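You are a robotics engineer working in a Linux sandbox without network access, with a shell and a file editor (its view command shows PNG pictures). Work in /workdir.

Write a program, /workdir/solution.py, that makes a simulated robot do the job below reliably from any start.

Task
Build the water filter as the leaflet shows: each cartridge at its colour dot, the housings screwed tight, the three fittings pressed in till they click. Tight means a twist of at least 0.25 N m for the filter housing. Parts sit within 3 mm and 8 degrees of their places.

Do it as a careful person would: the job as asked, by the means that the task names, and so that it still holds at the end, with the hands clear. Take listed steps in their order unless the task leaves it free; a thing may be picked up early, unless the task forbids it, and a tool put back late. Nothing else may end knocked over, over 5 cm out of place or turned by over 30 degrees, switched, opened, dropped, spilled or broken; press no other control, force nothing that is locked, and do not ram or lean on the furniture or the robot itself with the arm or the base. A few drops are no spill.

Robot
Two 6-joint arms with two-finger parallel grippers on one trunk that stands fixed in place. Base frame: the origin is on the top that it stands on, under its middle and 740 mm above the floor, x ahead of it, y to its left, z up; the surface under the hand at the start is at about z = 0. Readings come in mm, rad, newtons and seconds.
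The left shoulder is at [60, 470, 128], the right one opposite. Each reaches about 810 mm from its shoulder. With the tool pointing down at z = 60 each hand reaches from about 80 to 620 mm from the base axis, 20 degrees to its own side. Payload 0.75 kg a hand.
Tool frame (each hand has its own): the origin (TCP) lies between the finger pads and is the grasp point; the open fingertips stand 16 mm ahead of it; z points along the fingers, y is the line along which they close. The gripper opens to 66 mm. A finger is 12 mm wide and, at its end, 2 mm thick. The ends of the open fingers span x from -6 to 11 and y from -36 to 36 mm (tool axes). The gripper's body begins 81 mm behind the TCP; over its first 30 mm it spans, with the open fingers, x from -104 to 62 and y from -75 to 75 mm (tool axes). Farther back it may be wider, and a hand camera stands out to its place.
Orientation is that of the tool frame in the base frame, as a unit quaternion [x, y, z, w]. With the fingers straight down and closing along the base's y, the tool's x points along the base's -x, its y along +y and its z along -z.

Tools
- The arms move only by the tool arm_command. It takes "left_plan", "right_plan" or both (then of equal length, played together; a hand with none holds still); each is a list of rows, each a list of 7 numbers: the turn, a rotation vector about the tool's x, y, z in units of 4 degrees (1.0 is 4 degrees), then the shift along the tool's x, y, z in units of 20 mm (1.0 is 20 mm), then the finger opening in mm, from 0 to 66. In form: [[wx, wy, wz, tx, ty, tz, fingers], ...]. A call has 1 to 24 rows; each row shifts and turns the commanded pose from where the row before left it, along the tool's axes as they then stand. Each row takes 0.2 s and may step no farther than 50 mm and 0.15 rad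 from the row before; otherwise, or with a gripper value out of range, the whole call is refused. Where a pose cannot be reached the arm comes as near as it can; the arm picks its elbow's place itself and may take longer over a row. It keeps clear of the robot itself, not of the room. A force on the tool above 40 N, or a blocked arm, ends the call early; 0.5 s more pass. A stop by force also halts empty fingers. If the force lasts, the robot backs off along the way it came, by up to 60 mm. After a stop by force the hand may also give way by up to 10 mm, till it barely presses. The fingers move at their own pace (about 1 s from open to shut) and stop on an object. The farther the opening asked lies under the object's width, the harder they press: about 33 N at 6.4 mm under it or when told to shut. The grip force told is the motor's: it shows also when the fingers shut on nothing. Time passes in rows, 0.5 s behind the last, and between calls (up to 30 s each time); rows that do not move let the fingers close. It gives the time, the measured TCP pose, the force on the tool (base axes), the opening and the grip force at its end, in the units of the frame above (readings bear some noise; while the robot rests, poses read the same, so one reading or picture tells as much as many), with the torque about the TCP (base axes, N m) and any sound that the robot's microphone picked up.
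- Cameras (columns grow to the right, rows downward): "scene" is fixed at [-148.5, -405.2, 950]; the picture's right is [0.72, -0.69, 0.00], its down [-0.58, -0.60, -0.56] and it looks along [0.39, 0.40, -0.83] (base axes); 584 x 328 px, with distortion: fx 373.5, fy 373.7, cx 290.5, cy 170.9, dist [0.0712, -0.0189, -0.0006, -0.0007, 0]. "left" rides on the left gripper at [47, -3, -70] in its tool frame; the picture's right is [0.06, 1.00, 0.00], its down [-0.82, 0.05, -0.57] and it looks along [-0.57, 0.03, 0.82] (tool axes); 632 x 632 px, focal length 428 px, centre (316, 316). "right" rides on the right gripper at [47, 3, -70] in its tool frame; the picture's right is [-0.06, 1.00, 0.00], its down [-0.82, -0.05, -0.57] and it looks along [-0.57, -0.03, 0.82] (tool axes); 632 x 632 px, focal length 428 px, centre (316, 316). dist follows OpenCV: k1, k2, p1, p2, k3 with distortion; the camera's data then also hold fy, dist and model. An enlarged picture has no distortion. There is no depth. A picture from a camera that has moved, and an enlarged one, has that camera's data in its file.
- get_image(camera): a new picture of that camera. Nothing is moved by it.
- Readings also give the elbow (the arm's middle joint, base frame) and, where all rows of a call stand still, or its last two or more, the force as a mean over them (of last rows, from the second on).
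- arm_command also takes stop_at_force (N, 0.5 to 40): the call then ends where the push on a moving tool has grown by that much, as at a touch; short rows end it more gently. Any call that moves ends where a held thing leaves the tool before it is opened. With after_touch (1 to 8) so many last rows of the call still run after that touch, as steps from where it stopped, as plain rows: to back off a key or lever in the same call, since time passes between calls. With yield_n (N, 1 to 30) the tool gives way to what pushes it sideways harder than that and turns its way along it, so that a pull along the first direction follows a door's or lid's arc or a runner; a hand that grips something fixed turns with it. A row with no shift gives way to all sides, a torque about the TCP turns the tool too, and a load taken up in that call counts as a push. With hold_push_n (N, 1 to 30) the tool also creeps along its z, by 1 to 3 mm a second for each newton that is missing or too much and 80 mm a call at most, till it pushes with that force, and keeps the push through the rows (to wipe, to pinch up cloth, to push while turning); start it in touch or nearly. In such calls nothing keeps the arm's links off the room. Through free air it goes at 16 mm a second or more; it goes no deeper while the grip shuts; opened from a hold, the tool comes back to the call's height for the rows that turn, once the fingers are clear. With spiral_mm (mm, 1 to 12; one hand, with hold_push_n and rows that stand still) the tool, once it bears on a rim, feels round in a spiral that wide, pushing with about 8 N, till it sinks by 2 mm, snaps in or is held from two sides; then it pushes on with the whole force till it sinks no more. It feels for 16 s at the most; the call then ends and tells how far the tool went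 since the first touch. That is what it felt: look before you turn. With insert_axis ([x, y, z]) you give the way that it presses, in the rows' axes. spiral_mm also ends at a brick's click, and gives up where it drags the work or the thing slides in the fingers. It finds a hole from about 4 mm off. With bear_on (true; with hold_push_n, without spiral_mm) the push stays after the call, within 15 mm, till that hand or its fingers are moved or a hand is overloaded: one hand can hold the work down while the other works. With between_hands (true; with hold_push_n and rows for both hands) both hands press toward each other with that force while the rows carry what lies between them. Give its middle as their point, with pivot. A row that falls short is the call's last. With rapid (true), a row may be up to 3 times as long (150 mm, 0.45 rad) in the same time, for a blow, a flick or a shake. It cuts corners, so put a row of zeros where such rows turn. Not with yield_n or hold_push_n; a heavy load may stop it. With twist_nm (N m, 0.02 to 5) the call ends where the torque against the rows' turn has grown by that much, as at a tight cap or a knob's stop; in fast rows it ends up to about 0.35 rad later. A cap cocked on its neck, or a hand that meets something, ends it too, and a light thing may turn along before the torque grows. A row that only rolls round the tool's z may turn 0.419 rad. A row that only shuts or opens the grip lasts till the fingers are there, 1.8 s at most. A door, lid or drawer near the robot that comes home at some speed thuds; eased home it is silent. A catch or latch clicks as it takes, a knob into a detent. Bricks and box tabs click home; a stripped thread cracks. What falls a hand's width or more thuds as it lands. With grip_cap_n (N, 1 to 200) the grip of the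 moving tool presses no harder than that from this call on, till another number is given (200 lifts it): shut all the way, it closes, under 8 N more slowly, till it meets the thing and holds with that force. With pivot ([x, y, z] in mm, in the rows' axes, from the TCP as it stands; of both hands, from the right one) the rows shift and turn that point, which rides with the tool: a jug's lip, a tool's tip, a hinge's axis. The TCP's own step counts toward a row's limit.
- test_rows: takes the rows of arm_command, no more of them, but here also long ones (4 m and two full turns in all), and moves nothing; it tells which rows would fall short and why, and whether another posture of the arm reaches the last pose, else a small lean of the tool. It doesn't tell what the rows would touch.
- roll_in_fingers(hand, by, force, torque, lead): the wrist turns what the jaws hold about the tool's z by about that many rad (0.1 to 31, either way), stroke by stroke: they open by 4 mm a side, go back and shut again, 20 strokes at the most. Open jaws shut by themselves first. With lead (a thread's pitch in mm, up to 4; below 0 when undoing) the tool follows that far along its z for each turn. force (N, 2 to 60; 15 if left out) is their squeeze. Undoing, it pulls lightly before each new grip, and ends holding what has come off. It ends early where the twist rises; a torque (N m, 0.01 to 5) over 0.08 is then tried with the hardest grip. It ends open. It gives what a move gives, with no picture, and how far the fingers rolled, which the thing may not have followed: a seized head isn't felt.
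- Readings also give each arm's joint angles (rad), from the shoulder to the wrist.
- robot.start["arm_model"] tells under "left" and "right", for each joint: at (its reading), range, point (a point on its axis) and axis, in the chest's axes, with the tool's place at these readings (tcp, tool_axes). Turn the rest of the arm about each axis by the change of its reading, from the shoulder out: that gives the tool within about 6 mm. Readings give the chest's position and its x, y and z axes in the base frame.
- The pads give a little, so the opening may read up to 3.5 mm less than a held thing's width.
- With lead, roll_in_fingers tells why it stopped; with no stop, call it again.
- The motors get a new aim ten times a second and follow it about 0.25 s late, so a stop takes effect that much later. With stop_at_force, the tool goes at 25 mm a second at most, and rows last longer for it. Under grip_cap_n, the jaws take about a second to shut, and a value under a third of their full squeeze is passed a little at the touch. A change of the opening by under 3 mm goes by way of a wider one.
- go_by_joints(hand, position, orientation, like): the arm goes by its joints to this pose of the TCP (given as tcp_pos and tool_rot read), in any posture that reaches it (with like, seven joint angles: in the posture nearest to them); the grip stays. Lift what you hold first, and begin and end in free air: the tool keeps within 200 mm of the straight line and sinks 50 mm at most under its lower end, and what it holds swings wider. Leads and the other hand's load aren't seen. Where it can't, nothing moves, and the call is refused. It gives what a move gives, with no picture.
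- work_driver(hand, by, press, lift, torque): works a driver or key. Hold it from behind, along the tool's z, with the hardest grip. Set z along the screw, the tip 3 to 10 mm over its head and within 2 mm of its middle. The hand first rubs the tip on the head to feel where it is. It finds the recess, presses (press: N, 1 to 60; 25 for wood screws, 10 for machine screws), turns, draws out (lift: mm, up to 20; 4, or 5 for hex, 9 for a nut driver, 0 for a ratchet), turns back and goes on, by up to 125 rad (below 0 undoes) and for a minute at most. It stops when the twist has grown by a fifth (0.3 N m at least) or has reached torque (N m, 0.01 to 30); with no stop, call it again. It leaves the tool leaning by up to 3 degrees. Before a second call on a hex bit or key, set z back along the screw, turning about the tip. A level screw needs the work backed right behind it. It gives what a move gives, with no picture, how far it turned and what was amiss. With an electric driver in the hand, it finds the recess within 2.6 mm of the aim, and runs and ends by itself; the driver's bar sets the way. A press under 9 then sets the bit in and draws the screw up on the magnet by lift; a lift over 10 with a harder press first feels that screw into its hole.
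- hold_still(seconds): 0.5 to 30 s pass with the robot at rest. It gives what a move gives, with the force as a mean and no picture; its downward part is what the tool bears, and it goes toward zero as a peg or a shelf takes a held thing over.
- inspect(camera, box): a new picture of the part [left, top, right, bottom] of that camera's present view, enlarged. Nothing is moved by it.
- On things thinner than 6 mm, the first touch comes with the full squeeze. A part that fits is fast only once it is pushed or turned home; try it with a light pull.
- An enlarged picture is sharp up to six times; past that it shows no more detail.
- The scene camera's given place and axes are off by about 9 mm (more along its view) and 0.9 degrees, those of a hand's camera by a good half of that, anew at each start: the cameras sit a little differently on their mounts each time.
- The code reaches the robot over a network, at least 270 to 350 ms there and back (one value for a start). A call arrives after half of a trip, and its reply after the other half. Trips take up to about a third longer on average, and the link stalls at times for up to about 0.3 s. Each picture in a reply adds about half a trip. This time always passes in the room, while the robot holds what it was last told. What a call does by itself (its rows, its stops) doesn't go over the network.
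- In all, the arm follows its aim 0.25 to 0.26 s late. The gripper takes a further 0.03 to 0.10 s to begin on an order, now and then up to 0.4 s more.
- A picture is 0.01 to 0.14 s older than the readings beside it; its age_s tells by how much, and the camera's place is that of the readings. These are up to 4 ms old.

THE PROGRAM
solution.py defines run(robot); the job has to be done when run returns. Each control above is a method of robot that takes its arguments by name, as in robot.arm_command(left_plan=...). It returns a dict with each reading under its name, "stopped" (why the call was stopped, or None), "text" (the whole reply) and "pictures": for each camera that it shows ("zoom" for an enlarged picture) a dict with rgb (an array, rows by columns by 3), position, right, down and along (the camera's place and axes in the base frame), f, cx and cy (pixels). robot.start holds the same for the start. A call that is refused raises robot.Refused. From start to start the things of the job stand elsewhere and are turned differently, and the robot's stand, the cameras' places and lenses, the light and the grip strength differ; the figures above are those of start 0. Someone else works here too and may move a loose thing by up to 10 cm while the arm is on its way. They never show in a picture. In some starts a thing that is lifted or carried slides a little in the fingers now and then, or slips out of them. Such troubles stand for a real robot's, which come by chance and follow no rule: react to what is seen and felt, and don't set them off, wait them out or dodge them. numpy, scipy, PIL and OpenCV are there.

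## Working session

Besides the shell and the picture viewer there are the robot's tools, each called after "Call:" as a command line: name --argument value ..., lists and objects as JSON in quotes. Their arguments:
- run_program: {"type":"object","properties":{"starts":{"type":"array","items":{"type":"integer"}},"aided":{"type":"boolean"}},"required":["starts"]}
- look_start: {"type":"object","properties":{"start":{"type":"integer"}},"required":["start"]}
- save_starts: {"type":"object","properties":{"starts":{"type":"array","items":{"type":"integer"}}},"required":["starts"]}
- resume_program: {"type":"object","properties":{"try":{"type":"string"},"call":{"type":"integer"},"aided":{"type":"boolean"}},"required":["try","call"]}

Start 0 reads:
clock: 0.0
left_tcp_pos: [323.0, 144.9, 265.3]
left_tool_rot: [0.001, 1.0, 0.008, -0.006]
left_contact_force: [-0.6, -0.4, -0.2]
left_ft_torque: [-0.02, 0.01, -0.01]
left_finger_gap: 65.8
left_finger_force: 0.0
left_joint angles: [0.89, 0.237, 0.0, 1.134, 0.0, 1.791, 0.887]
left_elbow: [140.3, 369.5, 406.1]
right_tcp_pos: [366.0, -199.2, 225.3]
right_tool_rot: [-0.003, 1.0, -0.006, -0.008]
right_contact_force: [1.1, 0.3, 0.1]
right_ft_torque: [0.0, -0.02, 0.03]
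right_finger_gap: 66.0
right_finger_force: 0.0
right_joint angles: [0.723, 0.182, 0.0, 1.347, 0.002, 1.634, 0.717]
right_elbow: [146.5, -394.4, 413.6]
chest position: [-0.1, 0.1, 128.1]
chest axes: [[1.0, 0.0004, 0.0], [-0.0004, 1.0, 0.0], [0.0, 0.0, 1.0]]
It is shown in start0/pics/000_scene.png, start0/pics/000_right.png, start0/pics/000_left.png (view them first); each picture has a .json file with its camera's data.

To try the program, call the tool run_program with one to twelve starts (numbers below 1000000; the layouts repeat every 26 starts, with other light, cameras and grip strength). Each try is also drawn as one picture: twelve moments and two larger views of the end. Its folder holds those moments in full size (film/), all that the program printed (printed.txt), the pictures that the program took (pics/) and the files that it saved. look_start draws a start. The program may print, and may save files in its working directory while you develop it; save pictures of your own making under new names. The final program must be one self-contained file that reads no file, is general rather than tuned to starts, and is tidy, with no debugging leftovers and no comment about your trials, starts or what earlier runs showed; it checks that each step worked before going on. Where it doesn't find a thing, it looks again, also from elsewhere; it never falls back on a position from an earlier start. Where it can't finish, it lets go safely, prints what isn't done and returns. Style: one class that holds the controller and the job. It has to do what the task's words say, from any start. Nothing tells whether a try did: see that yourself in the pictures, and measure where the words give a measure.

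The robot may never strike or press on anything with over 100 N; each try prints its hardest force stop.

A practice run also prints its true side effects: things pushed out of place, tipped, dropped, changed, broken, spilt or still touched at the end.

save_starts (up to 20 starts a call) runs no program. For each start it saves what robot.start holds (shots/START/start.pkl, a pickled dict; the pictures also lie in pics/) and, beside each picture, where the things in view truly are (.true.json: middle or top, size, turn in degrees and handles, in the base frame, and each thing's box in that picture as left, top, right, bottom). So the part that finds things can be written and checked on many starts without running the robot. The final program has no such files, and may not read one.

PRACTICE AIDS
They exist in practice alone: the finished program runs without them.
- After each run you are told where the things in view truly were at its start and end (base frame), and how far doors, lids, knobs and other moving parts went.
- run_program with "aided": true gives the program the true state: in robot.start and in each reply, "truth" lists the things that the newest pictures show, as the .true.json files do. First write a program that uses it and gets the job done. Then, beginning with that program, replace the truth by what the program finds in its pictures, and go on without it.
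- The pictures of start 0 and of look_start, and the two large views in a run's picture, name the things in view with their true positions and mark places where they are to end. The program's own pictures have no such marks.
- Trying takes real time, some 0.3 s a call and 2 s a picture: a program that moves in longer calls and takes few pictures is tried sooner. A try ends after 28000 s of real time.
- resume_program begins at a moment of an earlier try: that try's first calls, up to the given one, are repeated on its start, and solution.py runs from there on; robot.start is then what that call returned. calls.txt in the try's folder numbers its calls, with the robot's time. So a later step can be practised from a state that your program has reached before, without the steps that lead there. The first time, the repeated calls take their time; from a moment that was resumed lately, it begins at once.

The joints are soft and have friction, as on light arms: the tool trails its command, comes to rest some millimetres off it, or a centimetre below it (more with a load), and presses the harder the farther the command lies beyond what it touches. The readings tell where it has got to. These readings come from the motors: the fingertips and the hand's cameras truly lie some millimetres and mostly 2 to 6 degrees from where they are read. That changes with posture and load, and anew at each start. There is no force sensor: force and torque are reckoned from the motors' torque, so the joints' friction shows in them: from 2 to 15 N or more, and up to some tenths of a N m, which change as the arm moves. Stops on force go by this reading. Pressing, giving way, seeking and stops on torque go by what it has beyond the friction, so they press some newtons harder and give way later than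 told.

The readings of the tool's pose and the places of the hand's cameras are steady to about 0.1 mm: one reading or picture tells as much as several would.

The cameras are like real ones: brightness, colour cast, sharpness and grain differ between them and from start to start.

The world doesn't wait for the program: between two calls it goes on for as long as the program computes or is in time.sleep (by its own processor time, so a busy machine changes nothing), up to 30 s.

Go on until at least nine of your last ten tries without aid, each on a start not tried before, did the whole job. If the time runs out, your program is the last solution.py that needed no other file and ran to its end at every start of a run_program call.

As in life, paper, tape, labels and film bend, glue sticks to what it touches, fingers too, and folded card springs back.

```bash
cd /workdir; ls -laR . | head -50; cat start0/pics/*.json; nproc; free -g; python3 -V
```

```text
.:
total 16
drwxr-xr-x  4 agent agent 4096 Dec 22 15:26 .
drwxr-xr-x 22 root  root  4096 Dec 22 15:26 ..
drwxr-xr-x  2 agent agent 4096 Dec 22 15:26 pics
drwxr-xr-x  3 agent agent 4096 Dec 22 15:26 start0

./pics:
total 8
drwxr-xr-x 2 agent agent 4096 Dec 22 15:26 .
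drwxr-xr-x 4 agent agent 4096 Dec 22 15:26 ..

./start0:
total 12
drwxr-xr-x 3 agent agent 4096 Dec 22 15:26 .
drwxr-xr-x 4 agent agent 4096 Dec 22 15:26 ..
drwxr-xr-x 2 agent agent 4096 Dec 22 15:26 pics

./start0/pics:
total 1160
drwxr-xr-x 2 agent agent   4096 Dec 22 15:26 .
drwxr-xr-x 3 agent agent   4096 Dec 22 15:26 ..
-rw-r--r-- 1 agent agent    195 Jan  1  1970 000_left.json
-rw-r--r-- 1 agent agent 470774 Jan  1  1970 000_left.png
-rw-r--r-- 1 agent agent    196 Jan  1  1970 000_right.json
-rw-r--r-- 1 agent agent 431984 Jan  1  1970 000_right.png
-rw-r--r-- 1 agent agent    274 Jan  1  1970 000_scene.json
-rw-r--r-- 1 agent agent 259211 Jan  1  1970 000_scene.png
{"position": [277.8, 142.5, 336.4], "right": [-0.0583, 0.9981, 0.0189], "down": [0.8247, 0.0374, 0.5644], "along": [0.5626, 0.0484, -0.8253], "f": 428.4, "cx": 316.0, "cy": 316.0, "age_s": 0.047}{"position": [320.3, -196.8, 296.1], "right": [0.0532, 0.9986, -0.0113], "down": [0.8267, -0.0377, 0.5613], "along": [0.56, -0.0392, -0.8276], "f": 428.4, "cx": 316.0, "cy": 316.0, "age_s": 0.039}{"position": [-148.5, -405.2, 950.0], "right": [0.7204, -0.6935, 0.0], "down": [-0.5755, -0.5978, -0.558], "along": [0.387, 0.402, -0.8298], "f": 373.5, "cx": 290.5, "cy": 170.9, "fy": 373.7, "dist": [0.0712, -0.0189, -0.0006, -0.0007, 0], "model": "radial", "age_s": 0.109}2
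               total        used        free      shared  buff/cache   available
Mem:               3           0           3           0           0           3
Swap:              0           0           0
Python 3.13.15
```

View /workdir/start0/pics/000_scene.png

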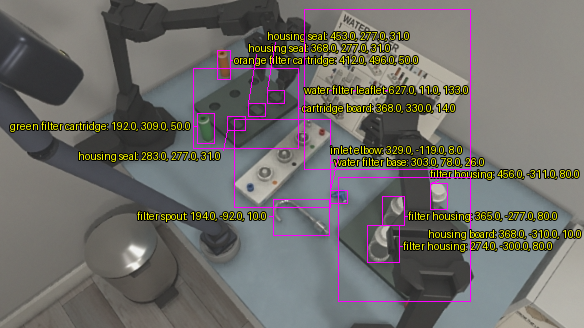

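View /workdir/start0/pics/000_right.png

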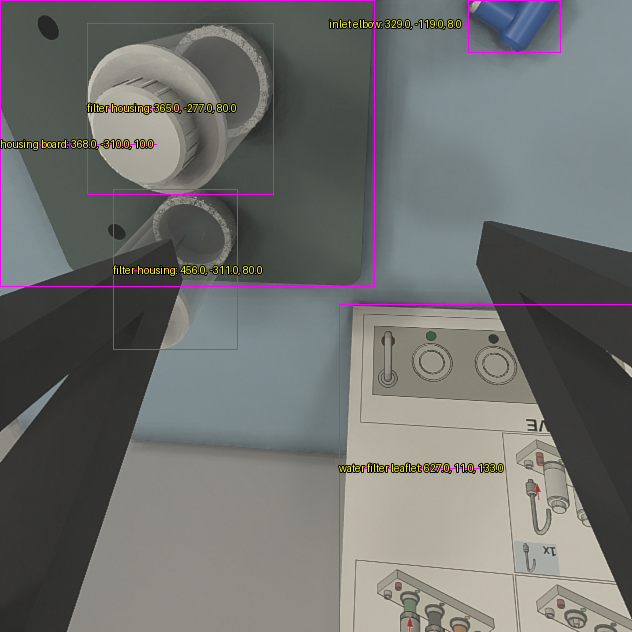

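View /workdir/start0/pics/000_left.png

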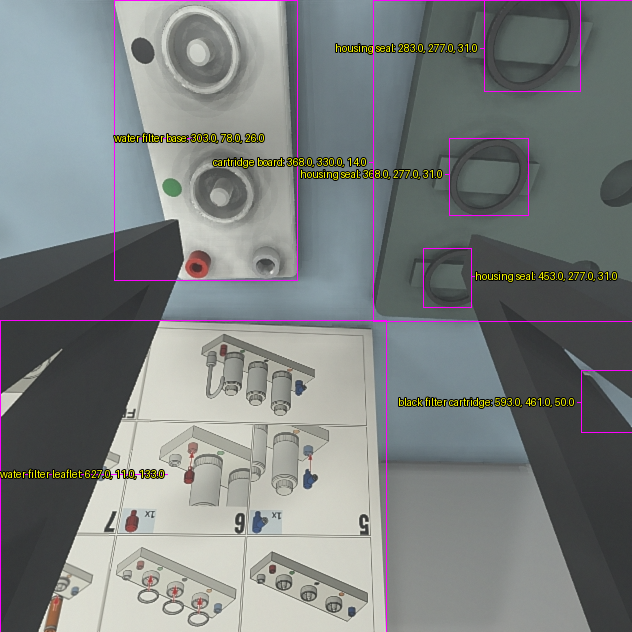

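Call:
save_starts --starts '[0,1,2,3,4,5,6,7,8,9,10,11,12,13,14,15,16,17,18,19]'

```text
shots/0: start.pkl, pics/000_scene.true.json, pics/000_right.true.json, pics/000_left.true.json
shots/1: start.pkl, pics/000_scene.true.json, pics/000_right.true.json, pics/000_left.true.json
shots/2: start.pkl, pics/000_scene.true.json, pics/000_right.true.json, pics/000_left.true.json
shots/3: start.pkl, pics/000_scene.true.json, pics/000_right.true.json, pics/000_left.true.json
shots/4: start.pkl, pics/000_scene.true.json, pics/000_right.true.json, pics/000_left.true.json
shots/5: start.pkl, pics/000_scene.true.json, pics/000_right.true.json, pics/000_left.true.json
shots/6: start.pkl, pics/000_scene.true.json, pics/000_right.true.json, pics/000_left.true.json
shots/7: start.pkl, pics/000_scene.true.json, pics/000_right.true.json, pics/000_left.true.json
shots/8: start.pkl, pics/000_scene.true.json, pics/000_right.true.json, pics/000_left.true.json
shots/9: start.pkl, pics/000_scene.true.json, pics/000_right.true.json, pics/000_left.true.json
shots/10: start.pkl, pics/000_scene.true.json, pics/000_right.true.json, pics/000_left.true.json
shots/11: start.pkl, pics/000_scene.true.json, pics/000_right.true.json, pics/000_left.true.json
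shots/12: start.pkl, pics/000_scene.true.json, pics/000_right.true.json, pics/000_left.true.json
shots/13: start.pkl, pics/000_scene.true.json, pics/000_right.true.json, pics/000_left.true.json
shots/14: start.pkl, pics/000_scene.true.json, pics/000_right.true.json, pics/000_left.true.json
shots/15: start.pkl, pics/000_scene.true.json, pics/000_right.true.json, pics/000_left.true.json
shots/16: start.pkl, pics/000_scene.true.json, pics/000_right.true.json, pics/000_left.true.json
shots/17: start.pkl, pics/000_scene.true.json, pics/000_right.true.json, pics/000_left.true.json
shots/18: start.pkl, pics/000_scene.true.json, pics/000_right.true.json, pics/000_left.true.json
shots/19: start.pkl, pics/000_scene.true.json, pics/000_right.true.json, pics/000_left.true.json
```

```bash
cd /workdir; ls -la shots/0 shots/0/pics; cat shots/0/pics/000_scene.true.json; echo; cat shots/0/pics/000_left.true.json; echo; python3 -c "
import pickle
d=pickle.load(open('shots/0/start.pkl','rb'))
for k,v in d.items():
    if k=='pictures':
        for c,p in v.items(): print(c,{a:(b if a!='rgb' else b.shape) for a,b in p.items()})
    else: print(k,':',v)
"; pip list 2>/dev/null
```

```text
shots/0:
total 2920
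drwxr-xr-x  3 agent agent    4096 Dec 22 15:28 .
drwxr-xr-x 22 agent agent    4096 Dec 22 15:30 ..
drwxr-xr-x  2 agent agent    4096 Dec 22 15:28 pics
-rw-r--r--  1 agent agent 2976006 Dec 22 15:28 start.pkl

shots/0/pics:
total 1176
drwxr-xr-x 2 agent agent   4096 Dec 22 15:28 .
drwxr-xr-x 3 agent agent   4096 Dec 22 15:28 ..
-rw-r--r-- 1 agent agent    195 Jan  1  1970 000_left.json
-rw-r--r-- 1 agent agent 476358 Jan  1  1970 000_left.png
-rw-r--r-- 1 agent agent   2375 Jan  1  1970 000_left.true.json
-rw-r--r-- 1 agent agent    196 Jan  1  1970 000_right.json
-rw-r--r-- 1 agent agent 445376 Jan  1  1970 000_right.png
-rw-r--r-- 1 agent agent   2317 Jan  1  1970 000_right.true.json
-rw-r--r-- 1 agent agent    274 Jan  1  1970 000_scene.json
-rw-r--r-- 1 agent agent 244223 Jan  1  1970 000_scene.png
-rw-r--r-- 1 agent agent   2581 Jan  1  1970 000_scene.true.json
{"time_s": 0.0, "things": [{"name": "water filter base", "centre": [303.0, 78.0, 26.0], "size": [330.0, 100.0, 52.0], "yaw": 5.0, "tilt": 0, "foot_top_z": [0.0, 52.0], "box": [234, 119, 330, 207]}, {"name": "housing seal", "centre": [283.0, 277.0, 31.0], "size": [55.0, 55.0, 5.0], "yaw": -90.0, "tilt": 0, "foot_top_z": [28.0, 33.0], "box": [227, 116, 245, 130]}, {"name": "orange filter cartridge", "centre": [412.0, 496.0, 50.0], "size": [34.0, 34.0, 100.0], "yaw": 147.0, "tilt": 0, "foot_top_z": [0.0, 100.0], "box": [217, 50, 230, 79]}, {"name": "housing seal", "centre": [368.0, 277.0, 31.0], "size": [55.0, 55.0, 5.0], "yaw": -90.0, "tilt": 0, "foot_top_z": [28.0, 33.0], "box": [248, 103, 265, 116]}, {"name": "black filter cartridge", "centre": [593.0, 461.0, 50.0], "size": [34.0, 34.0, 100.0], "yaw": 16.0, "tilt": 0, "foot_top_z": [0.0, 100.0]}, {"name": "housing seal", "centre": [453.0, 277.0, 31.0], "size":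 [55.0, 55.0, 5.0], "yaw": -90.0, "tilt": 0, "foot_top_z": [28.0, 33.0], "box": [267, 90, 284, 103]}, {"name": "green filter cartridge", "centre": [192.0, 309.0, 50.0], "size": [34.0, 34.0, 100.0], "yaw": -112.0, "tilt": 0, "foot_top_z": [0.0, 100.0], "box": [197, 113, 214, 143]}, {"name": "filter housing", "centre": [274.0, -300.0, 80.0], "size": [54.0, 54.0, 120.0], "yaw": -136.0, "tilt": 0, "foot_top_z": [20.0, 140.0], "box": [367, 225, 399, 262]}, {"name": "filter housing", "centre": [365.0, -277.0, 80.0], "size": [54.0, 54.0, 120.0], "yaw": -71.0, "tilt": 0, "foot_top_z": [20.0, 140.0], "box": [382, 196, 404, 225]}, {"name": "filter housing", "centre": [456.0, -311.0, 80.0], "size": [54.0, 54.0, 120.0], "yaw": 105.0, "tilt": 0, "foot_top_z": [20.0, 140.0], "box": [430, 183, 447, 209]}, {"name": "inlet elbow", "centre": [329.0, -119.0, 8.0], "size": [18.0, 35.0, 42.0], "yaw": 63.0, "tilt": 90, "foot_top_z": [-2.0, 19.0], "box": [330, 190, 347, 203]}, {"name": "filter spout", "centre": [194.0, -92.0, 10.0], "size": [26.0, 82.0, 166.0], "yaw": 101.0, "tilt": 94, "foot_top_z": [-9.0, 29.0], "box": [273, 199, 329, 235]}, {"name": "housing board", "centre": [368.0, -310.0, 10.0], "size": [230.0, 270.0, 20.0], "yaw": -90.0, "tilt": 0, "foot_top_z": [0.0, 20.0], "box": [338, 177, 470, 301]}, {"name": "cartridge board", "centre": [368.0, 330.0, 14.0], "size": [230.0, 270.0, 28.0], "yaw": -90.0, "tilt": 0, "foot_top_z": [0.0, 28.0], "box": [193, 68, 298, 148]}, {"name": "water filter leaflet", "centre": [627.0, 11.0, 133.0], "size": [420.0, 193.0, 265.0], "yaw": -90.0, "tilt": 0, "foot_top_z": [0.0, 265.0], "box": [304, 9, 470, 169]}]}
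{"time_s": 0.0, "things": [{"name": "water filter base", "centre": [303.0, 78.0, 26.0], "size": [330.0, 100.0, 52.0], "yaw": 5.0, "tilt": 0, "foot_top_z": [0.0, 52.0], "box": [114, 0, 297, 280]}, {"name": "housing seal", "centre": [283.0, 277.0, 31.0], "size": [55.0, 55.0, 5.0], "yaw": -90.0, "tilt": 0, "foot_top_z": [28.0, 33.0], "box": [484, 0, 580, 91]}, {"name": "orange filter cartridge", "centre": [412.0, 496.0, 50.0], "size": [34.0, 34.0, 100.0], "yaw": 147.0, "tilt": 0, "foot_top_z": [0.0, 100.0]}, {"name": "housing seal", "centre": [368.0, 277.0, 31.0], "size": [55.0, 55.0, 5.0], "yaw": -90.0, "tilt": 0, "foot_top_z": [28.0, 33.0], "box": [449, 138, 528, 215]}, {"name": "black filter cartridge", "centre": [593.0, 461.0, 50.0], "size": [34.0, 34.0, 100.0], "yaw": 16.0, "tilt": 0, "foot_top_z": [0.0, 100.0], "box": [581, 370, 632, 432]}, {"name": "housing seal", "centre": [453.0, 277.0, 31.0], "size": [55.0, 55.0, 5.0], "yaw": -90.0, "tilt": 0, "foot_top_z": [28.0, 33.0], "box": [423, 248, 471, 307]}, {"name": "green filter cartridge", "centre": [192.0, 309.0, 50.0], "size": [34.0, 34.0, 100.0], "yaw": -112.0, "tilt": 0, "foot_top_z": [0.0, 100.0]}, {"name": "filter housing", "centre": [274.0, -300.0, 80.0], "size": [54.0, 54.0, 120.0], "yaw": -136.0, "tilt": 0, "foot_top_z": [20.0, 140.0]}, {"name": "filter housing", "centre": [365.0, -277.0, 80.0], "size": [54.0, 54.0, 120.0], "yaw": -71.0, "tilt": 0, "foot_top_z": [20.0, 140.0]}, {"name": "filter housing", "centre": [456.0, -311.0, 80.0], "size": [54.0, 54.0, 120.0], "yaw": 105.0, "tilt": 0, "foot_top_z": [20.0, 140.0]}, {"name": "inlet elbow", "centre": [329.0, -119.0, 8.0], "size": [18.0, 35.0, 42.0], "yaw": 63.0, "tilt": 90, "foot_top_z": [-2.0, 19.0]}, {"name": "filter spout", "centre": [194.0, -92.0, 10.0],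 "size": [26.0, 82.0, 166.0], "yaw": 101.0, "tilt": 94, "foot_top_z": [-9.0, 29.0]}, {"name": "housing board", "centre": [368.0, -310.0, 10.0], "size": [230.0, 270.0, 20.0], "yaw": -90.0, "tilt": 0, "foot_top_z": [0.0, 20.0]}, {"name": "cartridge board", "centre": [368.0, 330.0, 14.0], "size": [230.0, 270.0, 28.0], "yaw": -90.0, "tilt": 0, "foot_top_z": [0.0, 28.0], "box": [373, 0, 632, 321]}, {"name": "water filter leaflet", "centre": [627.0, 11.0, 133.0], "size": [420.0, 193.0, 265.0], "yaw": -90.0, "tilt": 0, "foot_top_z": [0.0, 265.0], "box": [0, 320, 386, 632]}]}
stopped : None
text : clock: 0.0
left_tcp_pos: [323.0, 144.9, 265.3]
left_tool_rot: [0.001, 1.0, 0.008, -0.006]
left_contact_force: [-0.6, -0.4, -0.2]
left_ft_torque: [-0.02, 0.01, -0.01]
left_finger_gap: 65.8
left_finger_force: 0.0
left_joint angles: [0.89, 0.237, 0.0, 1.134, 0.0, 1.791, 0.887]
left_elbow: [140.3, 369.5, 406.1]
right_tcp_pos: [366.0, -199.2, 225.3]
right_tool_rot: [-0.003, 1.0, -0.006, -0.008]
right_contact_force: [1.1, 0.3, 0.1]
right_ft_torque: [0.0, -0.02, 0.03]
right_finger_gap: 66.0
right_finger_force: 0.0
right_joint angles: [0.723, 0.182, 0.0, 1.347, 0.002, 1.634, 0.717]
right_elbow: [146.5, -394.4, 413.6]
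chest position: [-0.1, 0.1, 128.1]
chest axes: [[1.0, 0.0004, 0.0], [-0.0004, 1.0, 0.0], [0.0, 0.0, 1.0]]
clock : 0.0
left_tcp_pos : [323.0, 144.9, 265.3]
left_tool_rot : [0.001, 1.0, 0.008, -0.006]
left_contact_force : [-0.6, -0.4, -0.2]
left_ft_torque : [-0.02, 0.01, -0.01]
left_finger_gap : 65.8
left_finger_force : 0.0
left_joint angles : [0.89, 0.237, 0.0, 1.134, 0.0, 1.791, 0.887]
left_elbow : [140.3, 369.5, 406.1]
right_tcp_pos : [366.0, -199.2, 225.3]
right_tool_rot : [-0.003, 1.0, -0.006, -0.008]
right_contact_force : [1.1, 0.3, 0.1]
right_ft_torque : [0.0, -0.02, 0.03]
right_finger_gap : 66.0
right_finger_force : 0.0
right_joint angles : [0.723, 0.182, 0.0, 1.347, 0.002, 1.634, 0.717]
right_elbow : [146.5, -394.4, 413.6]
chest position : [-0.1, 0.1, 128.1]
chest axes : [[1.0, 0.0004, 0.0], [-0.0004, 1.0, 0.0], [0.0, 0.0, 1.0]]
scene {'position': array([-148.5, -405.2,  950. ]), 'right': array([ 0.7204, -0.6935,  0.    ]), 'down': array([-0.5755, -0.5978, -0.558 ]), 'along': array([ 0.387 ,  0.402 , -0.8298]), 'f': 373.5, 'cx': 290.5, 'cy': 170.9, 'fy': 373.7, 'dist': array([ 0.0712, -0.0189, -0.0006, -0.0007,  0.    ]), 'model': 'radial', 'age_s': 0.109, 'rgb': (328, 584, 3)}
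right {'position': array([ 320.3, -196.8,  296.1]), 'right': array([ 0.0532,  0.9986, -0.0113]), 'down': array([ 0.8267, -0.0377,  0.5613]), 'along': array([ 0.56  , -0.0392, -0.8276]), 'f': 428.4, 'cx': 316.0, 'cy': 316.0, 'age_s': 0.039, 'rgb': (632, 632, 3)}
left {'position': array([277.8, 142.5, 336.4]), 'right': array([-0.0583,  0.9981,  0.0189]), 'down': array([0.8247, 0.0374, 0.5644]), 'along': array([ 0.5626,  0.0484, -0.8253]), 'f': 428.4, 'cx': 316.0, 'cy': 316.0, 'age_s': 0.047, 'rgb': (632, 632, 3)}
arm_model : {'left': {'at': [0.89047, 0.23736, 0.0, 1.13446, 0.0007, 1.79088, 0.88715], 'range': [[-3.05433, 3.05433], [-1.81514, 1.22173], [0.0, 0.0], [0.03491, 3.10669], [-3.05433, 3.05433], [-1.8326, 2.19911], [-3.05433, 3.05433]], 'point': [[60.0, 470.0, -48.0], [60.0, 470.0, 0.0], [60.0, 470.0, 0.0], [140.8, 370.2, 277.6], [264.1, 217.8, 317.2], [325.8, 141.6, 337.0], [324.3, 143.3, 232.2]], 'axis': [[0.0, 0.0, -1.0], [0.7773, 0.6291, 0.0], [0.0, 0.0, 0.0], [0.7773, 0.6291, 0.0], [-0.6167, 0.762, -0.1978], [0.7774, 0.629, -0.0007], [0.0138, -0.0159, 0.9998]], 'slides': [False, False, False, False, False, False, False], 'tcp': [323.1, 144.8, 137.3], 'tool_axes': [[-0.9999, 0.0025, 0.013], [0.0027, 0.9999, 0.0159], [-0.013, 0.0159, -0.9998]]}, 'right': {'at': [0.72326, 0.18204, 0.0, 1.34687, 0.00175, 1.6338, 0.71698], 'range': [[-3.05433, 3.05433], [-1.81514, 1.22173], [0.0, 0.0], [0.03491, 3.10669], [-3.05433, 3.05433], [-1.8326, 2.19911], [-3.05433, 3.05433]], 'point': [[60.0, -470.0, -48.0], [60.0, -470.0, 0.0], [60.0, -470.0, 0.0], [144.6, -395.3, 284.3], [294.4, -263.0, 292.7], [369.3, -196.9, 296.9], [367.5, -198.2, 192.1]], 'axis': [[0.0, 0.0, 1.0], [-0.6619, 0.7496, 0.0], [0.0, 0.0, 0.0], [-0.6619, 0.7496, 0.0], [0.749, 0.6613, 0.0419], [-0.6619, 0.7496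, 0.0018], [-0.0169, -0.0126, -0.9998]], 'slides': [False, False, False, False, False, False, False], 'tcp': [366.0, -199.4, 97.2], 'tool_axes': [[-0.9999, -0.0055, 0.0162], [-0.0057, 0.9999, -0.0125], [-0.0161, -0.0126, -0.9998]]}}
```

```bash
cd /workdir; mkdir -p tmp; python3 -c "
from PIL import Image
ims=[Image.open(f'shots/{i}/pics/000_scene.png') for i in range(20)]
for k in range(0,20,6):
    W=Image.new('RGB',(584*2*3//2,328*3*3//2))
    for j,im in enumerate(ims[k:k+6]):
        W.paste(im.resize((876,492),Image.LANCZOS),((j%2)*876,(j//2)*492))
    W.save(f'tmp/sc{k}.png')
"
python3 - <<'E'
import json
for i in range(20):
    print('---',i)
    seen={}
    for c in ['scene','left','right']:
        for t in json.load(open(f'/workdir/shots/{i}/pics/000_{c}.true.json'))['things']:
            seen[(t['name'],tuple(t['centre']))]=t
    for t in seen.values():
        print(t['name'],t['centre'],t['size'],t['yaw'],t['tilt'],t['foot_top_z'], {k:v for k,v in t.items() if k not in('name','centre','size','yaw','tilt','foot_top_z','box')} or '')
    if i>5: break
E
```

```text
--- 0
water filter base [303.0, 78.0, 26.0] [330.0, 100.0, 52.0] 5.0 0 [0.0, 52.0] 
housing seal [283.0, 277.0, 31.0] [55.0, 55.0, 5.0] -90.0 0 [28.0, 33.0] 
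orange filter cartridge [412.0, 496.0, 50.0] [34.0, 34.0, 100.0] 147.0 0 [0.0, 100.0] 
housing seal [368.0, 277.0, 31.0] [55.0, 55.0, 5.0] -90.0 0 [28.0, 33.0] 
black filter cartridge [593.0, 461.0, 50.0] [34.0, 34.0, 100.0] 16.0 0 [0.0, 100.0] 
housing seal [453.0, 277.0, 31.0] [55.0, 55.0, 5.0] -90.0 0 [28.0, 33.0] 
green filter cartridge [192.0, 309.0, 50.0] [34.0, 34.0, 100.0] -112.0 0 [0.0, 100.0] 
filter housing [274.0, -300.0, 80.0] [54.0, 54.0, 120.0] -136.0 0 [20.0, 140.0] 
filter housing [365.0, -277.0, 80.0] [54.0, 54.0, 120.0] -71.0 0 [20.0, 140.0] 
filter housing [456.0, -311.0, 80.0] [54.0, 54.0, 120.0] 105.0 0 [20.0, 140.0] 
inlet elbow [329.0, -119.0, 8.0] [18.0, 35.0, 42.0] 63.0 90 [-2.0, 19.0] 
filter spout [194.0, -92.0, 10.0] [26.0, 82.0, 166.0] 101.0 94 [-9.0, 29.0] 
housing board [368.0, -310.0, 10.0] [230.0, 270.0, 20.0] -90.0 0 [0.0, 20.0] 
cartridge board [368.0, 330.0, 14.0] [230.0, 270.0, 28.0] -90.0 0 [0.0, 28.0] 
water filter leaflet [627.0, 11.0, 133.0] [420.0, 193.0, 265.0] -90.0 0 [0.0, 265.0] 
--- 1
water filter base [345.0, 6.0, 26.0] [330.0, 100.0, 52.0] 68.0 0 [0.0, 52.0] 
housing seal [283.0, 277.0, 31.0] [55.0, 55.0, 5.0] -90.0 0 [28.0, 33.0] 
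orange filter cartridge [368.0, 390.0, 55.0] [34.0, 34.0, 100.0] -90.0 0 [5.0, 105.0] 
housing seal [368.0, 277.0, 31.0] [55.0, 55.0, 5.0] -90.0 0 [28.0, 33.0] 
black filter cartridge [453.0, 390.0, 55.0] [34.0, 34.0, 100.0] -90.0 0 [5.0, 105.0] 
housing seal [453.0, 277.0, 31.0] [55.0, 55.0, 5.0] -90.0 0 [28.0, 33.0] 
green filter cartridge [449.0, 520.0, 50.0] [34.0, 34.0, 100.0] -21.0 0 [0.0, 100.0] 
filter housing [295.0, -295.0, 80.0] [54.0, 54.0, 120.0] -170.0 0 [20.0, 140.0] 
filter housing [368.0, -250.0, 80.0] [54.0, 54.0, 120.0] -90.0 0 [20.0, 140.0] 
filter housing [479.0, -298.0, 80.0] [54.0, 54.0, 120.0] 72.0 0 [20.0, 140.0] 
inlet elbow [560.0, -370.0, 8.0] [18.0, 35.0, 42.0] -18.0 90 [-2.0, 19.0] 
filter spout [255.0, -450.0, 10.0] [26.0, 82.0, 166.0] 4.0 94 [-9.0, 29.0] 
drain stopper [460.0, -480.0, 16.0] [18.0, 18.0, 32.0] -30.0 0 [0.0, 32.0] 
housing board [368.0, -310.0, 10.0] [230.0, 270.0, 20.0] -90.0 0 [0.0, 20.0] 
cartridge board [368.0, 330.0, 14.0] [230.0, 270.0, 28.0] -90.0 0 [0.0, 28.0] 
water filter leaflet [626.0, 26.0, 133.0] [420.0, 193.0, 265.0] -91.0 0 [0.0, 265.0] 
--- 2
water filter base [303.0, 52.0, 26.0] [330.0, 100.0, 52.0] -65.0 0 [0.0, 52.0] 
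housing seal [236.0, 311.0, 31.0] [55.0, 55.0, 5.0] -90.0 0 [28.0, 33.0] 
orange filter cartridge [244.0, 529.0, 50.0] [34.0, 34.0, 100.0] -174.0 0 [0.0, 100.0] 
housing seal [321.0, 310.0, 31.0] [55.0, 55.0, 5.0] -90.0 0 [28.0, 33.0] 
black filter cartridge [393.0, 544.0, 50.0] [34.0, 34.0, 100.0] 92.0 0 [0.0, 100.0] 
housing seal [406.0, 310.0, 31.0] [55.0, 55.0, 5.0] -90.0 0 [28.0, 33.0] 
green filter cartridge [236.0, 424.0, 55.0] [34.0, 34.0, 100.0] -90.0 0 [5.0, 105.0] 
filter housing [231.0, -255.0, 80.0] [54.0, 54.0, 120.0] -70.0 0 [20.0, 140.0] 
filter housing [336.0, -189.0, 80.0] [54.0, 54.0, 120.0] 158.0 0 [20.0, 140.0] 
filter housing [405.0, -297.0, 80.0] [54.0, 54.0, 120.0] 8.0 0 [20.0, 140.0] 
filter spout [266.0, -368.0, 25.0] [26.0, 82.0, 166.0] 59.0 90 [12.0, 38.0] 
drain stopper [76.0, -294.0, 16.0] [18.0, 18.0, 32.0] 84.0 0 [0.0, 32.0] 
cartridge board [321.0, 363.0, 14.0] [230.0, 270.0, 28.0] -90.0 0 [0.0, 28.0] 
water filter leaflet [568.0, 60.0, 133.0] [420.0, 193.0, 265.0] -90.0 0 [0.0, 265.0] 
housing board [318.0, -260.0, 10.0] [230.0, 270.0, 20.0] -90.0 0 [0.0, 20.0] 
--- 3
water filter base [325.0, 7.0, 26.0] [330.0, 100.0, 52.0] -77.0 0 [0.0, 52.0] 
housing seal [283.0, 277.0, 31.0] [55.0, 55.0, 5.0] -90.0 0 [28.0, 33.0] 
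orange filter cartridge [362.0, 476.0, 50.0] [34.0, 34.0, 100.0] -52.0 0 [0.0, 100.0] 
housing seal [368.0, 277.0, 31.0] [55.0, 55.0, 5.0] -90.0 0 [28.0, 33.0] 
black filter cartridge [443.0, 464.0, 50.0] [34.0, 34.0, 100.0] 55.0 0 [0.0, 100.0] 
housing seal [453.0, 277.0, 31.0] [55.0, 55.0, 5.0] -90.0 0 [28.0, 33.0] 
green filter cartridge [196.0, 458.0, 50.0] [34.0, 34.0, 100.0] -51.0 0 [0.0, 100.0] 
filter housing [308.0, -338.0, 80.0] [54.0, 54.0, 120.0] 108.0 0 [20.0, 140.0] 
filter housing [347.0, -237.0, 80.0] [54.0, 54.0, 120.0] -157.0 0 [20.0, 140.0] 
filter housing [461.0, -281.0, 80.0] [54.0, 54.0, 120.0] 81.0 0 [20.0, 140.0] 
inlet elbow [172.0, -47.0, 8.0] [18.0, 35.0, 42.0] -68.0 90 [-2.0, 19.0] 
filter spout [123.0, -262.0, 10.0] [26.0, 82.0, 166.0] 102.0 94 [-9.0, 29.0] 
drain stopper [528.0, -343.0, 16.0] [18.0, 18.0, 32.0] -16.0 0 [0.0, 32.0] 
housing board [368.0, -310.0, 10.0] [230.0, 270.0, 20.0] -90.0 0 [0.0, 20.0] 
cartridge board [368.0, 330.0, 14.0] [230.0, 270.0, 28.0] -90.0 0 [0.0, 28.0] 
water filter leaflet [625.0, 32.0, 133.0] [420.0, 193.0, 265.0] -88.0 0 [0.0, 265.0] 
--- 4
water filter base [263.0, 65.0, 26.0] [330.0, 100.0, 52.0] 150.0 0 [0.0, 52.0] 
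housing seal [290.0, 358.0, 31.0] [55.0, 55.0, 5.0] -83.0 0 [28.0, 33.0] 
orange filter cartridge [361.0, 480.0, 55.0] [34.0, 34.0, 100.0] -83.0 0 [5.0, 105.0] 
housing seal [375.0, 368.0, 31.0] [55.0, 55.0, 5.0] -83.0 0 [28.0, 33.0] 
black filter cartridge [446.0, 490.0, 55.0] [34.0, 34.0, 100.0] -83.0 0 [5.0, 105.0] 
housing seal [459.0, 378.0, 31.0] [55.0, 55.0, 5.0] -83.0 0 [28.0, 33.0] 
green filter cartridge [59.0, 324.0, 50.0] [34.0, 34.0, 100.0] 59.0 0 [0.0, 100.0] 
filter housing [252.0, -237.0, 80.0] [54.0, 54.0, 120.0] 0.0 0 [20.0, 140.0] 
filter housing [348.0, -274.0, 80.0] [54.0, 54.0, 120.0] 170.0 0 [20.0, 140.0] 
filter housing [421.0, -162.0, 80.0] [54.0, 54.0, 120.0] -137.0 0 [20.0, 140.0] 
inlet elbow [392.0, -453.0, 8.0] [18.0, 35.0, 42.0] 143.0 90 [-2.0, 19.0] 
filter spout [562.0, -406.0, 10.0] [26.0, 82.0, 166.0] 31.0 94 [-9.0, 29.0] 
drain stopper [423.0, -390.0, 16.0] [18.0, 18.0, 32.0] 3.0 0 [0.0, 32.0] 
cartridge board [369.0, 420.0, 14.0] [230.0, 270.0, 28.0] -83.0 0 [0.0, 28.0] 
housing board [319.0, -225.0, 10.0] [230.0, 270.0, 20.0] -94.0 0 [0.0, 20.0] 
water filter leaflet [584.0, 9.0, 133.0] [420.0, 193.0, 265.0] -90.0 0 [0.0, 265.0] 
--- 5
water filter base [331.0, 104.0, 26.0] [330.0, 100.0, 52.0] -15.0 0 [0.0, 52.0] 
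housing seal [305.0, 378.0, 31.0] [55.0, 55.0, 5.0] -95.0 0 [28.0, 33.0] 
orange filter cartridge [400.0, 484.0, 55.0] [34.0, 34.0, 100.0] -95.0 0 [5.0, 105.0] 
housing seal [390.0, 371.0, 31.0] [55.0, 55.0, 5.0] -95.0 0 [28.0, 33.0] 
black filter cartridge [485.0, 476.0, 55.0] [34.0, 34.0, 100.0] -95.0 0 [5.0, 105.0] 
housing seal [475.0, 364.0, 31.0] [55.0, 55.0, 5.0] -95.0 0 [28.0, 33.0] 
green filter cartridge [96.0, 324.0, 50.0] [34.0, 34.0, 100.0] -19.0 0 [0.0, 100.0] 
filter housing [285.0, -172.0, 80.0] [54.0, 54.0, 120.0] 22.0 0 [20.0, 140.0] 
filter housing [413.0, -200.0, 80.0] [54.0, 54.0, 120.0] 145.0 0 [20.0, 140.0] 
filter housing [442.0, -312.0, 80.0] [54.0, 54.0, 120.0] 11.0 0 [20.0, 140.0] 
inlet elbow [246.0, -441.0, 8.0] [18.0, 35.0, 42.0] 141.0 90 [-2.0, 19.0] 
filter spout [470.0, -446.0, 10.0] [26.0, 82.0, 166.0] -162.0 94 [-9.0, 29.0] 
drain stopper [313.0, -23.0, 16.0] [18.0, 18.0, 32.0] -129.0 0 [0.0, 32.0] 
cartridge board [395.0, 424.0, 14.0] [230.0, 270.0, 28.0] -95.0 0 [0.0, 28.0] 
housing board [368.0, -260.0, 10.0] [230.0, 270.0, 20.0] -90.0 0 [0.0, 20.0] 
water filter leaflet [618.0, 60.0, 133.0] [420.0, 193.0, 265.0] -90.0 0 [0.0, 265.0] 
--- 6
water filter base [285.0, -1.0, 26.0] [330.0, 100.0, 52.0] 177.0 0 [0.0, 52.0] 
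housing seal [283.0, 277.0, 31.0] [55.0, 55.0, 5.0] -90.0 0 [28.0, 33.0] 
orange filter cartridge [368.0, 390.0, 55.0] [34.0, 34.0, 100.0] -90.0 0 [5.0, 105.0] 
housing seal [368.0, 277.0, 31.0] [55.0, 55.0, 5.0] -90.0 0 [28.0, 33.0] 
black filter cartridge [445.0, 520.0, 50.0] [34.0, 34.0, 100.0] -176.0 0 [0.0, 100.0] 
housing seal [453.0, 277.0, 31.0] [55.0, 55.0, 5.0] -90.0 0 [28.0, 33.0] 
green filter cartridge [159.0, 342.0, 50.0] [34.0, 34.0, 100.0] 129.0 0 [0.0, 100.0] 
filter housing [342.0, -342.0, 80.0] [54.0, 54.0, 120.0] -28.0 0 [20.0, 140.0] 
filter housing [368.0, -250.0, 80.0] [54.0, 54.0, 120.0] -90.0 0 [20.0, 140.0] 
filter housing [462.0, -259.0, 80.0] [54.0, 54.0, 120.0] 77.0 0 [20.0, 140.0] 
inlet elbow [222.0, -141.0, 8.0] [18.0, 35.0, 42.0] -22.0 90 [-2.0, 19.0] 
filter spout [644.0, -387.0, 10.0] [26.0, 82.0, 166.0] 172.0 94 [-9.0, 29.0] 
drain stopper [158.0, -100.0, 16.0] [18.0, 18.0, 32.0] 152.0 0 [0.0, 32.0] 
housing board [368.0, -310.0, 10.0] [230.0, 270.0, 20.0] -90.0 0 [0.0, 20.0] 
cartridge board [368.0, 330.0, 14.0] [230.0, 270.0, 28.0] -90.0 0 [0.0, 28.0] 
water filter leaflet [623.0, 1.0, 133.0] [420.0, 193.0, 265.0] -90.0 0 [0.0, 265.0] 
```

View /workdir/tmp/sc0.png

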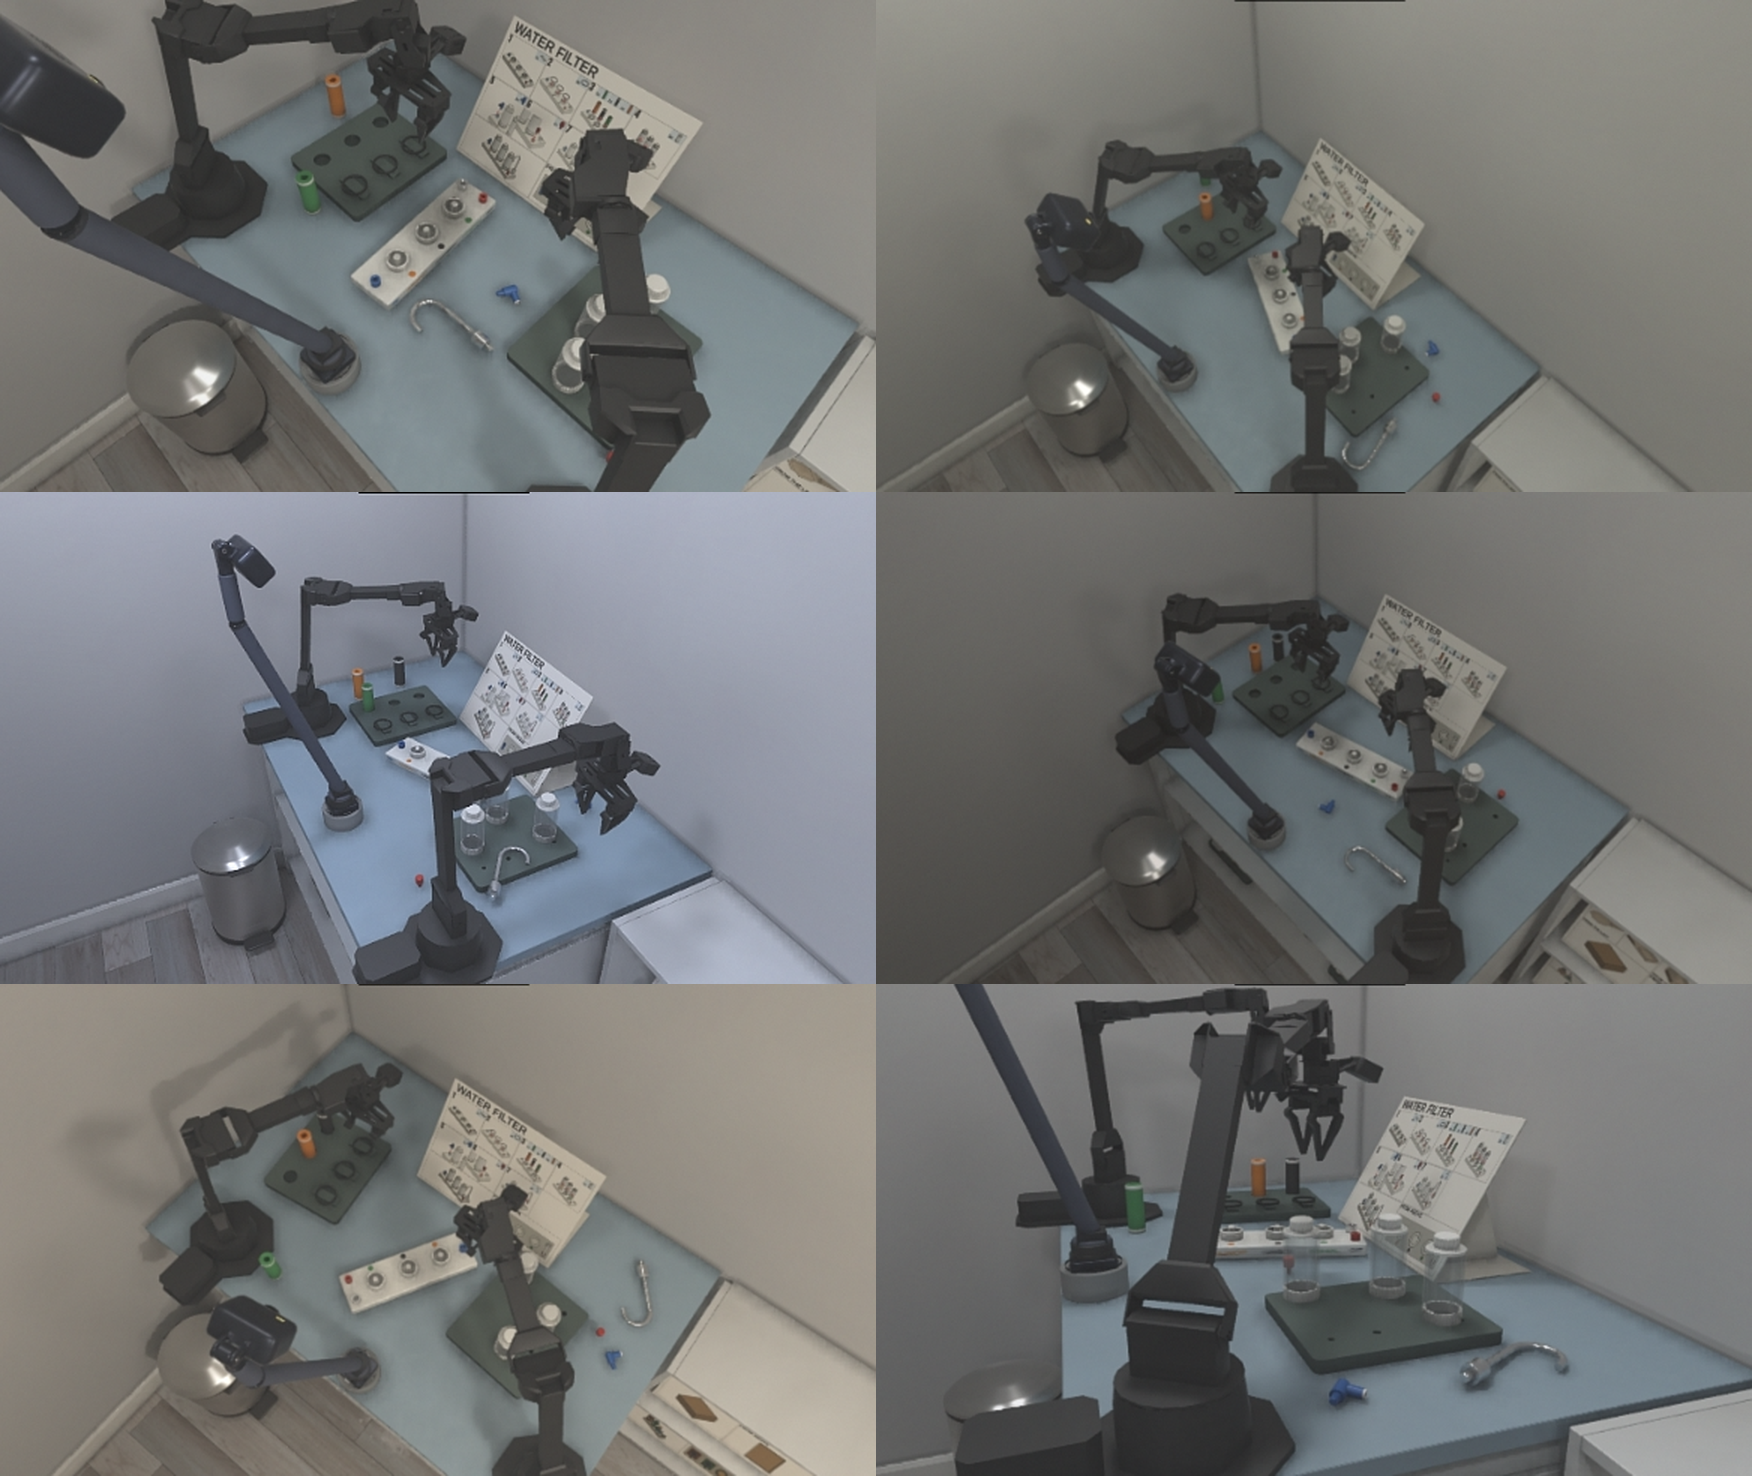

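View /workdir/tmp/sc6.png

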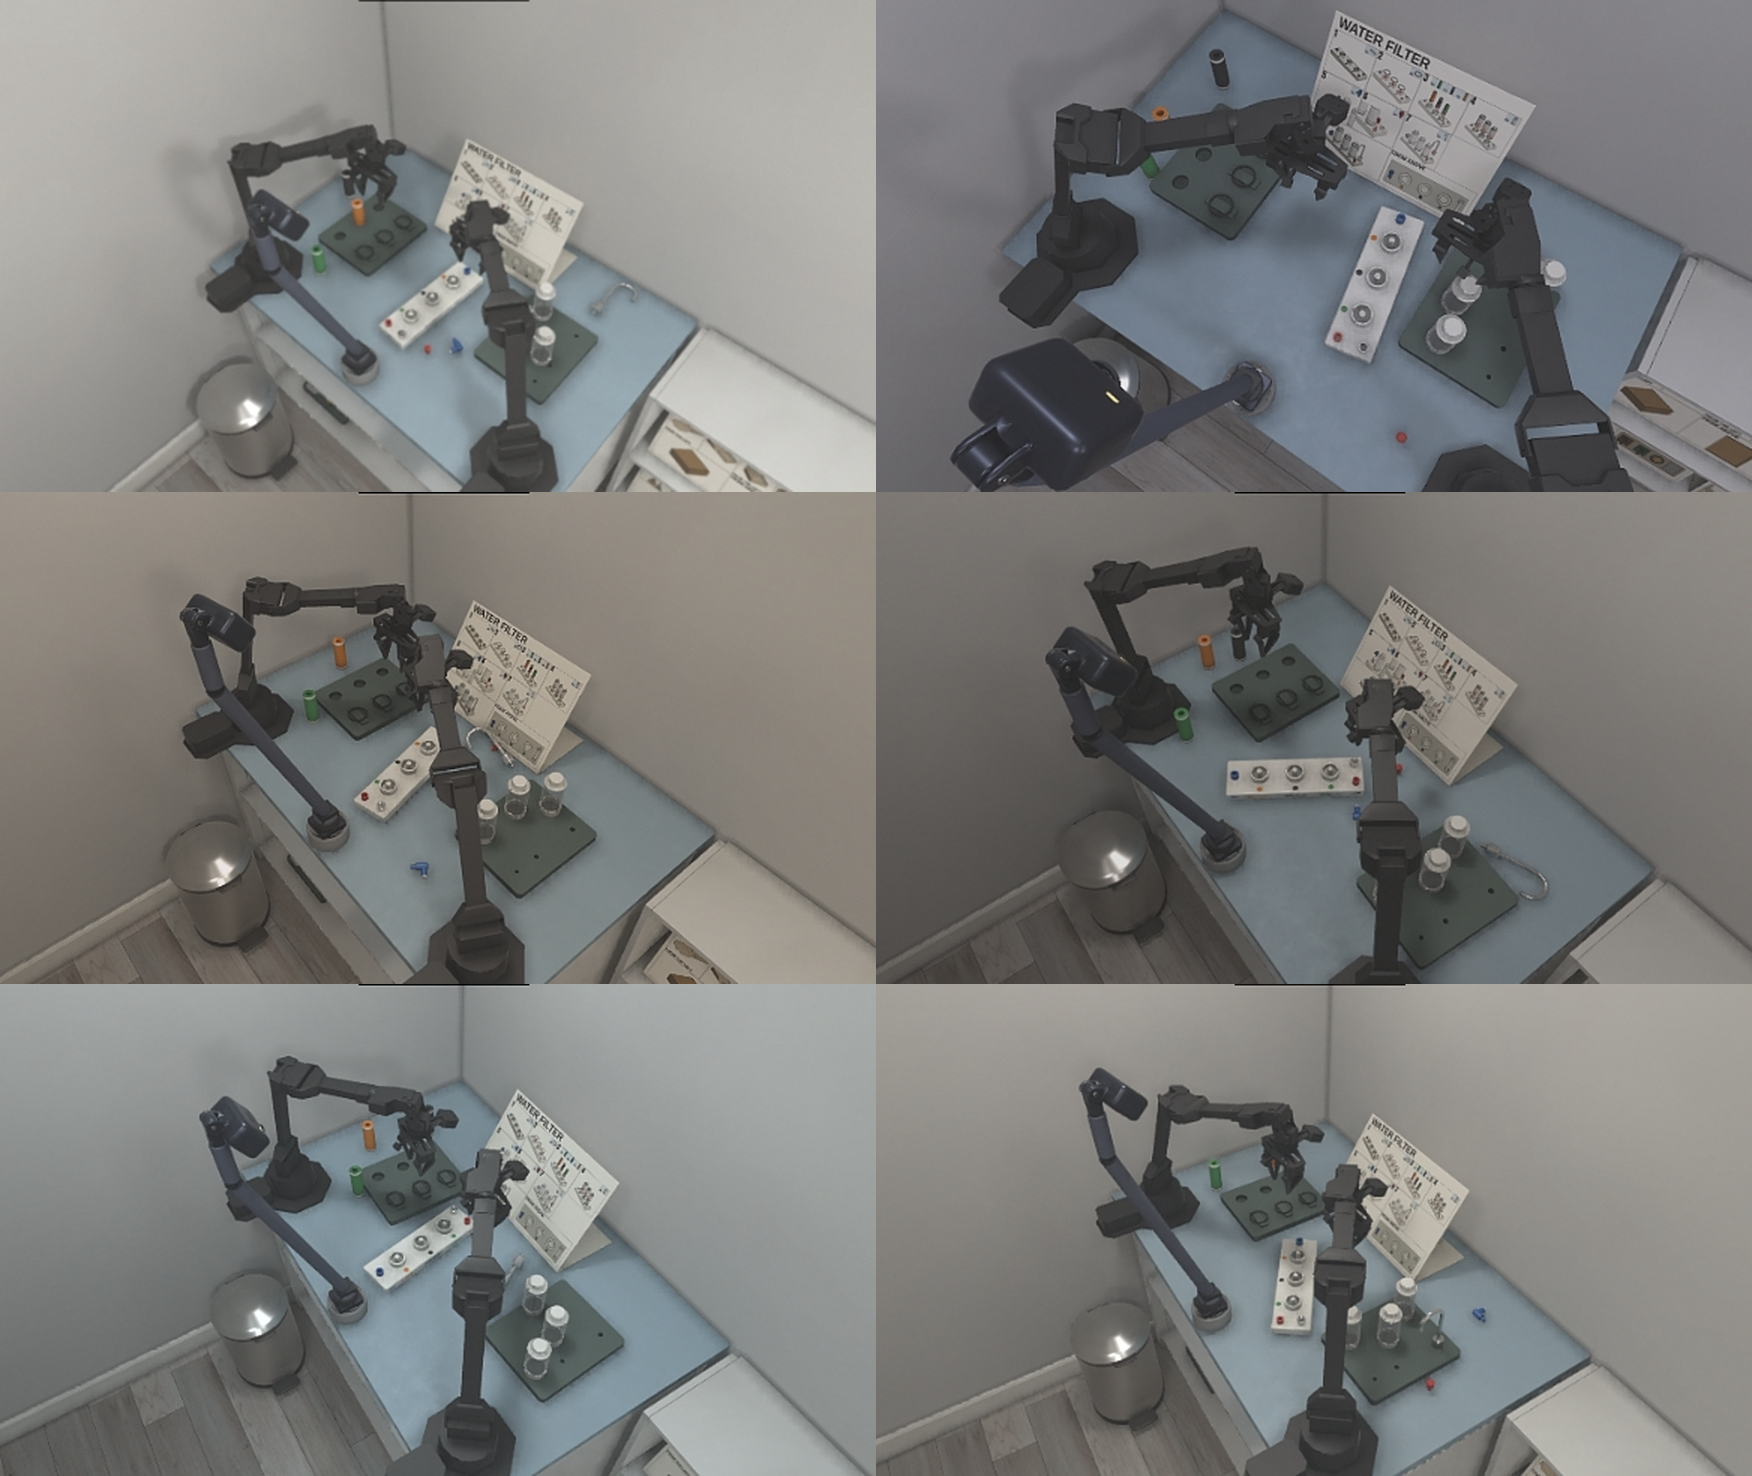

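Call:
save_starts --starts '[20,21,22,23,24,25,26,27,28,29,30,31]'

```text
shots/20: start.pkl, pics/000_scene.true.json, pics/000_right.true.json, pics/000_left.true.json
shots/21: start.pkl, pics/000_scene.true.json, pics/000_right.true.json, pics/000_left.true.json
shots/22: start.pkl, pics/000_scene.true.json, pics/000_right.true.json, pics/000_left.true.json
shots/23: start.pkl, pics/000_scene.true.json, pics/000_right.true.json, pics/000_left.true.json
shots/24: start.pkl, pics/000_scene.true.json, pics/000_right.true.json, pics/000_left.true.json
shots/25: start.pkl, pics/000_scene.true.json, pics/000_right.true.json, pics/000_left.true.json
shots/26: start.pkl, pics/000_scene.true.json, pics/000_right.true.json, pics/000_left.true.json
shots/27: start.pkl, pics/000_scene.true.json, pics/000_right.true.json, pics/000_left.true.json
shots/28: start.pkl, pics/000_scene.true.json, pics/000_right.true.json, pics/000_left.true.json
shots/29: start.pkl, pics/000_scene.true.json, pics/000_right.true.json, pics/000_left.true.json
shots/30: start.pkl, pics/000_scene.true.json, pics/000_right.true.json, pics/000_left.true.json
shots/31: start.pkl, pics/000_scene.true.json, pics/000_right.true.json, pics/000_left.true.json
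```

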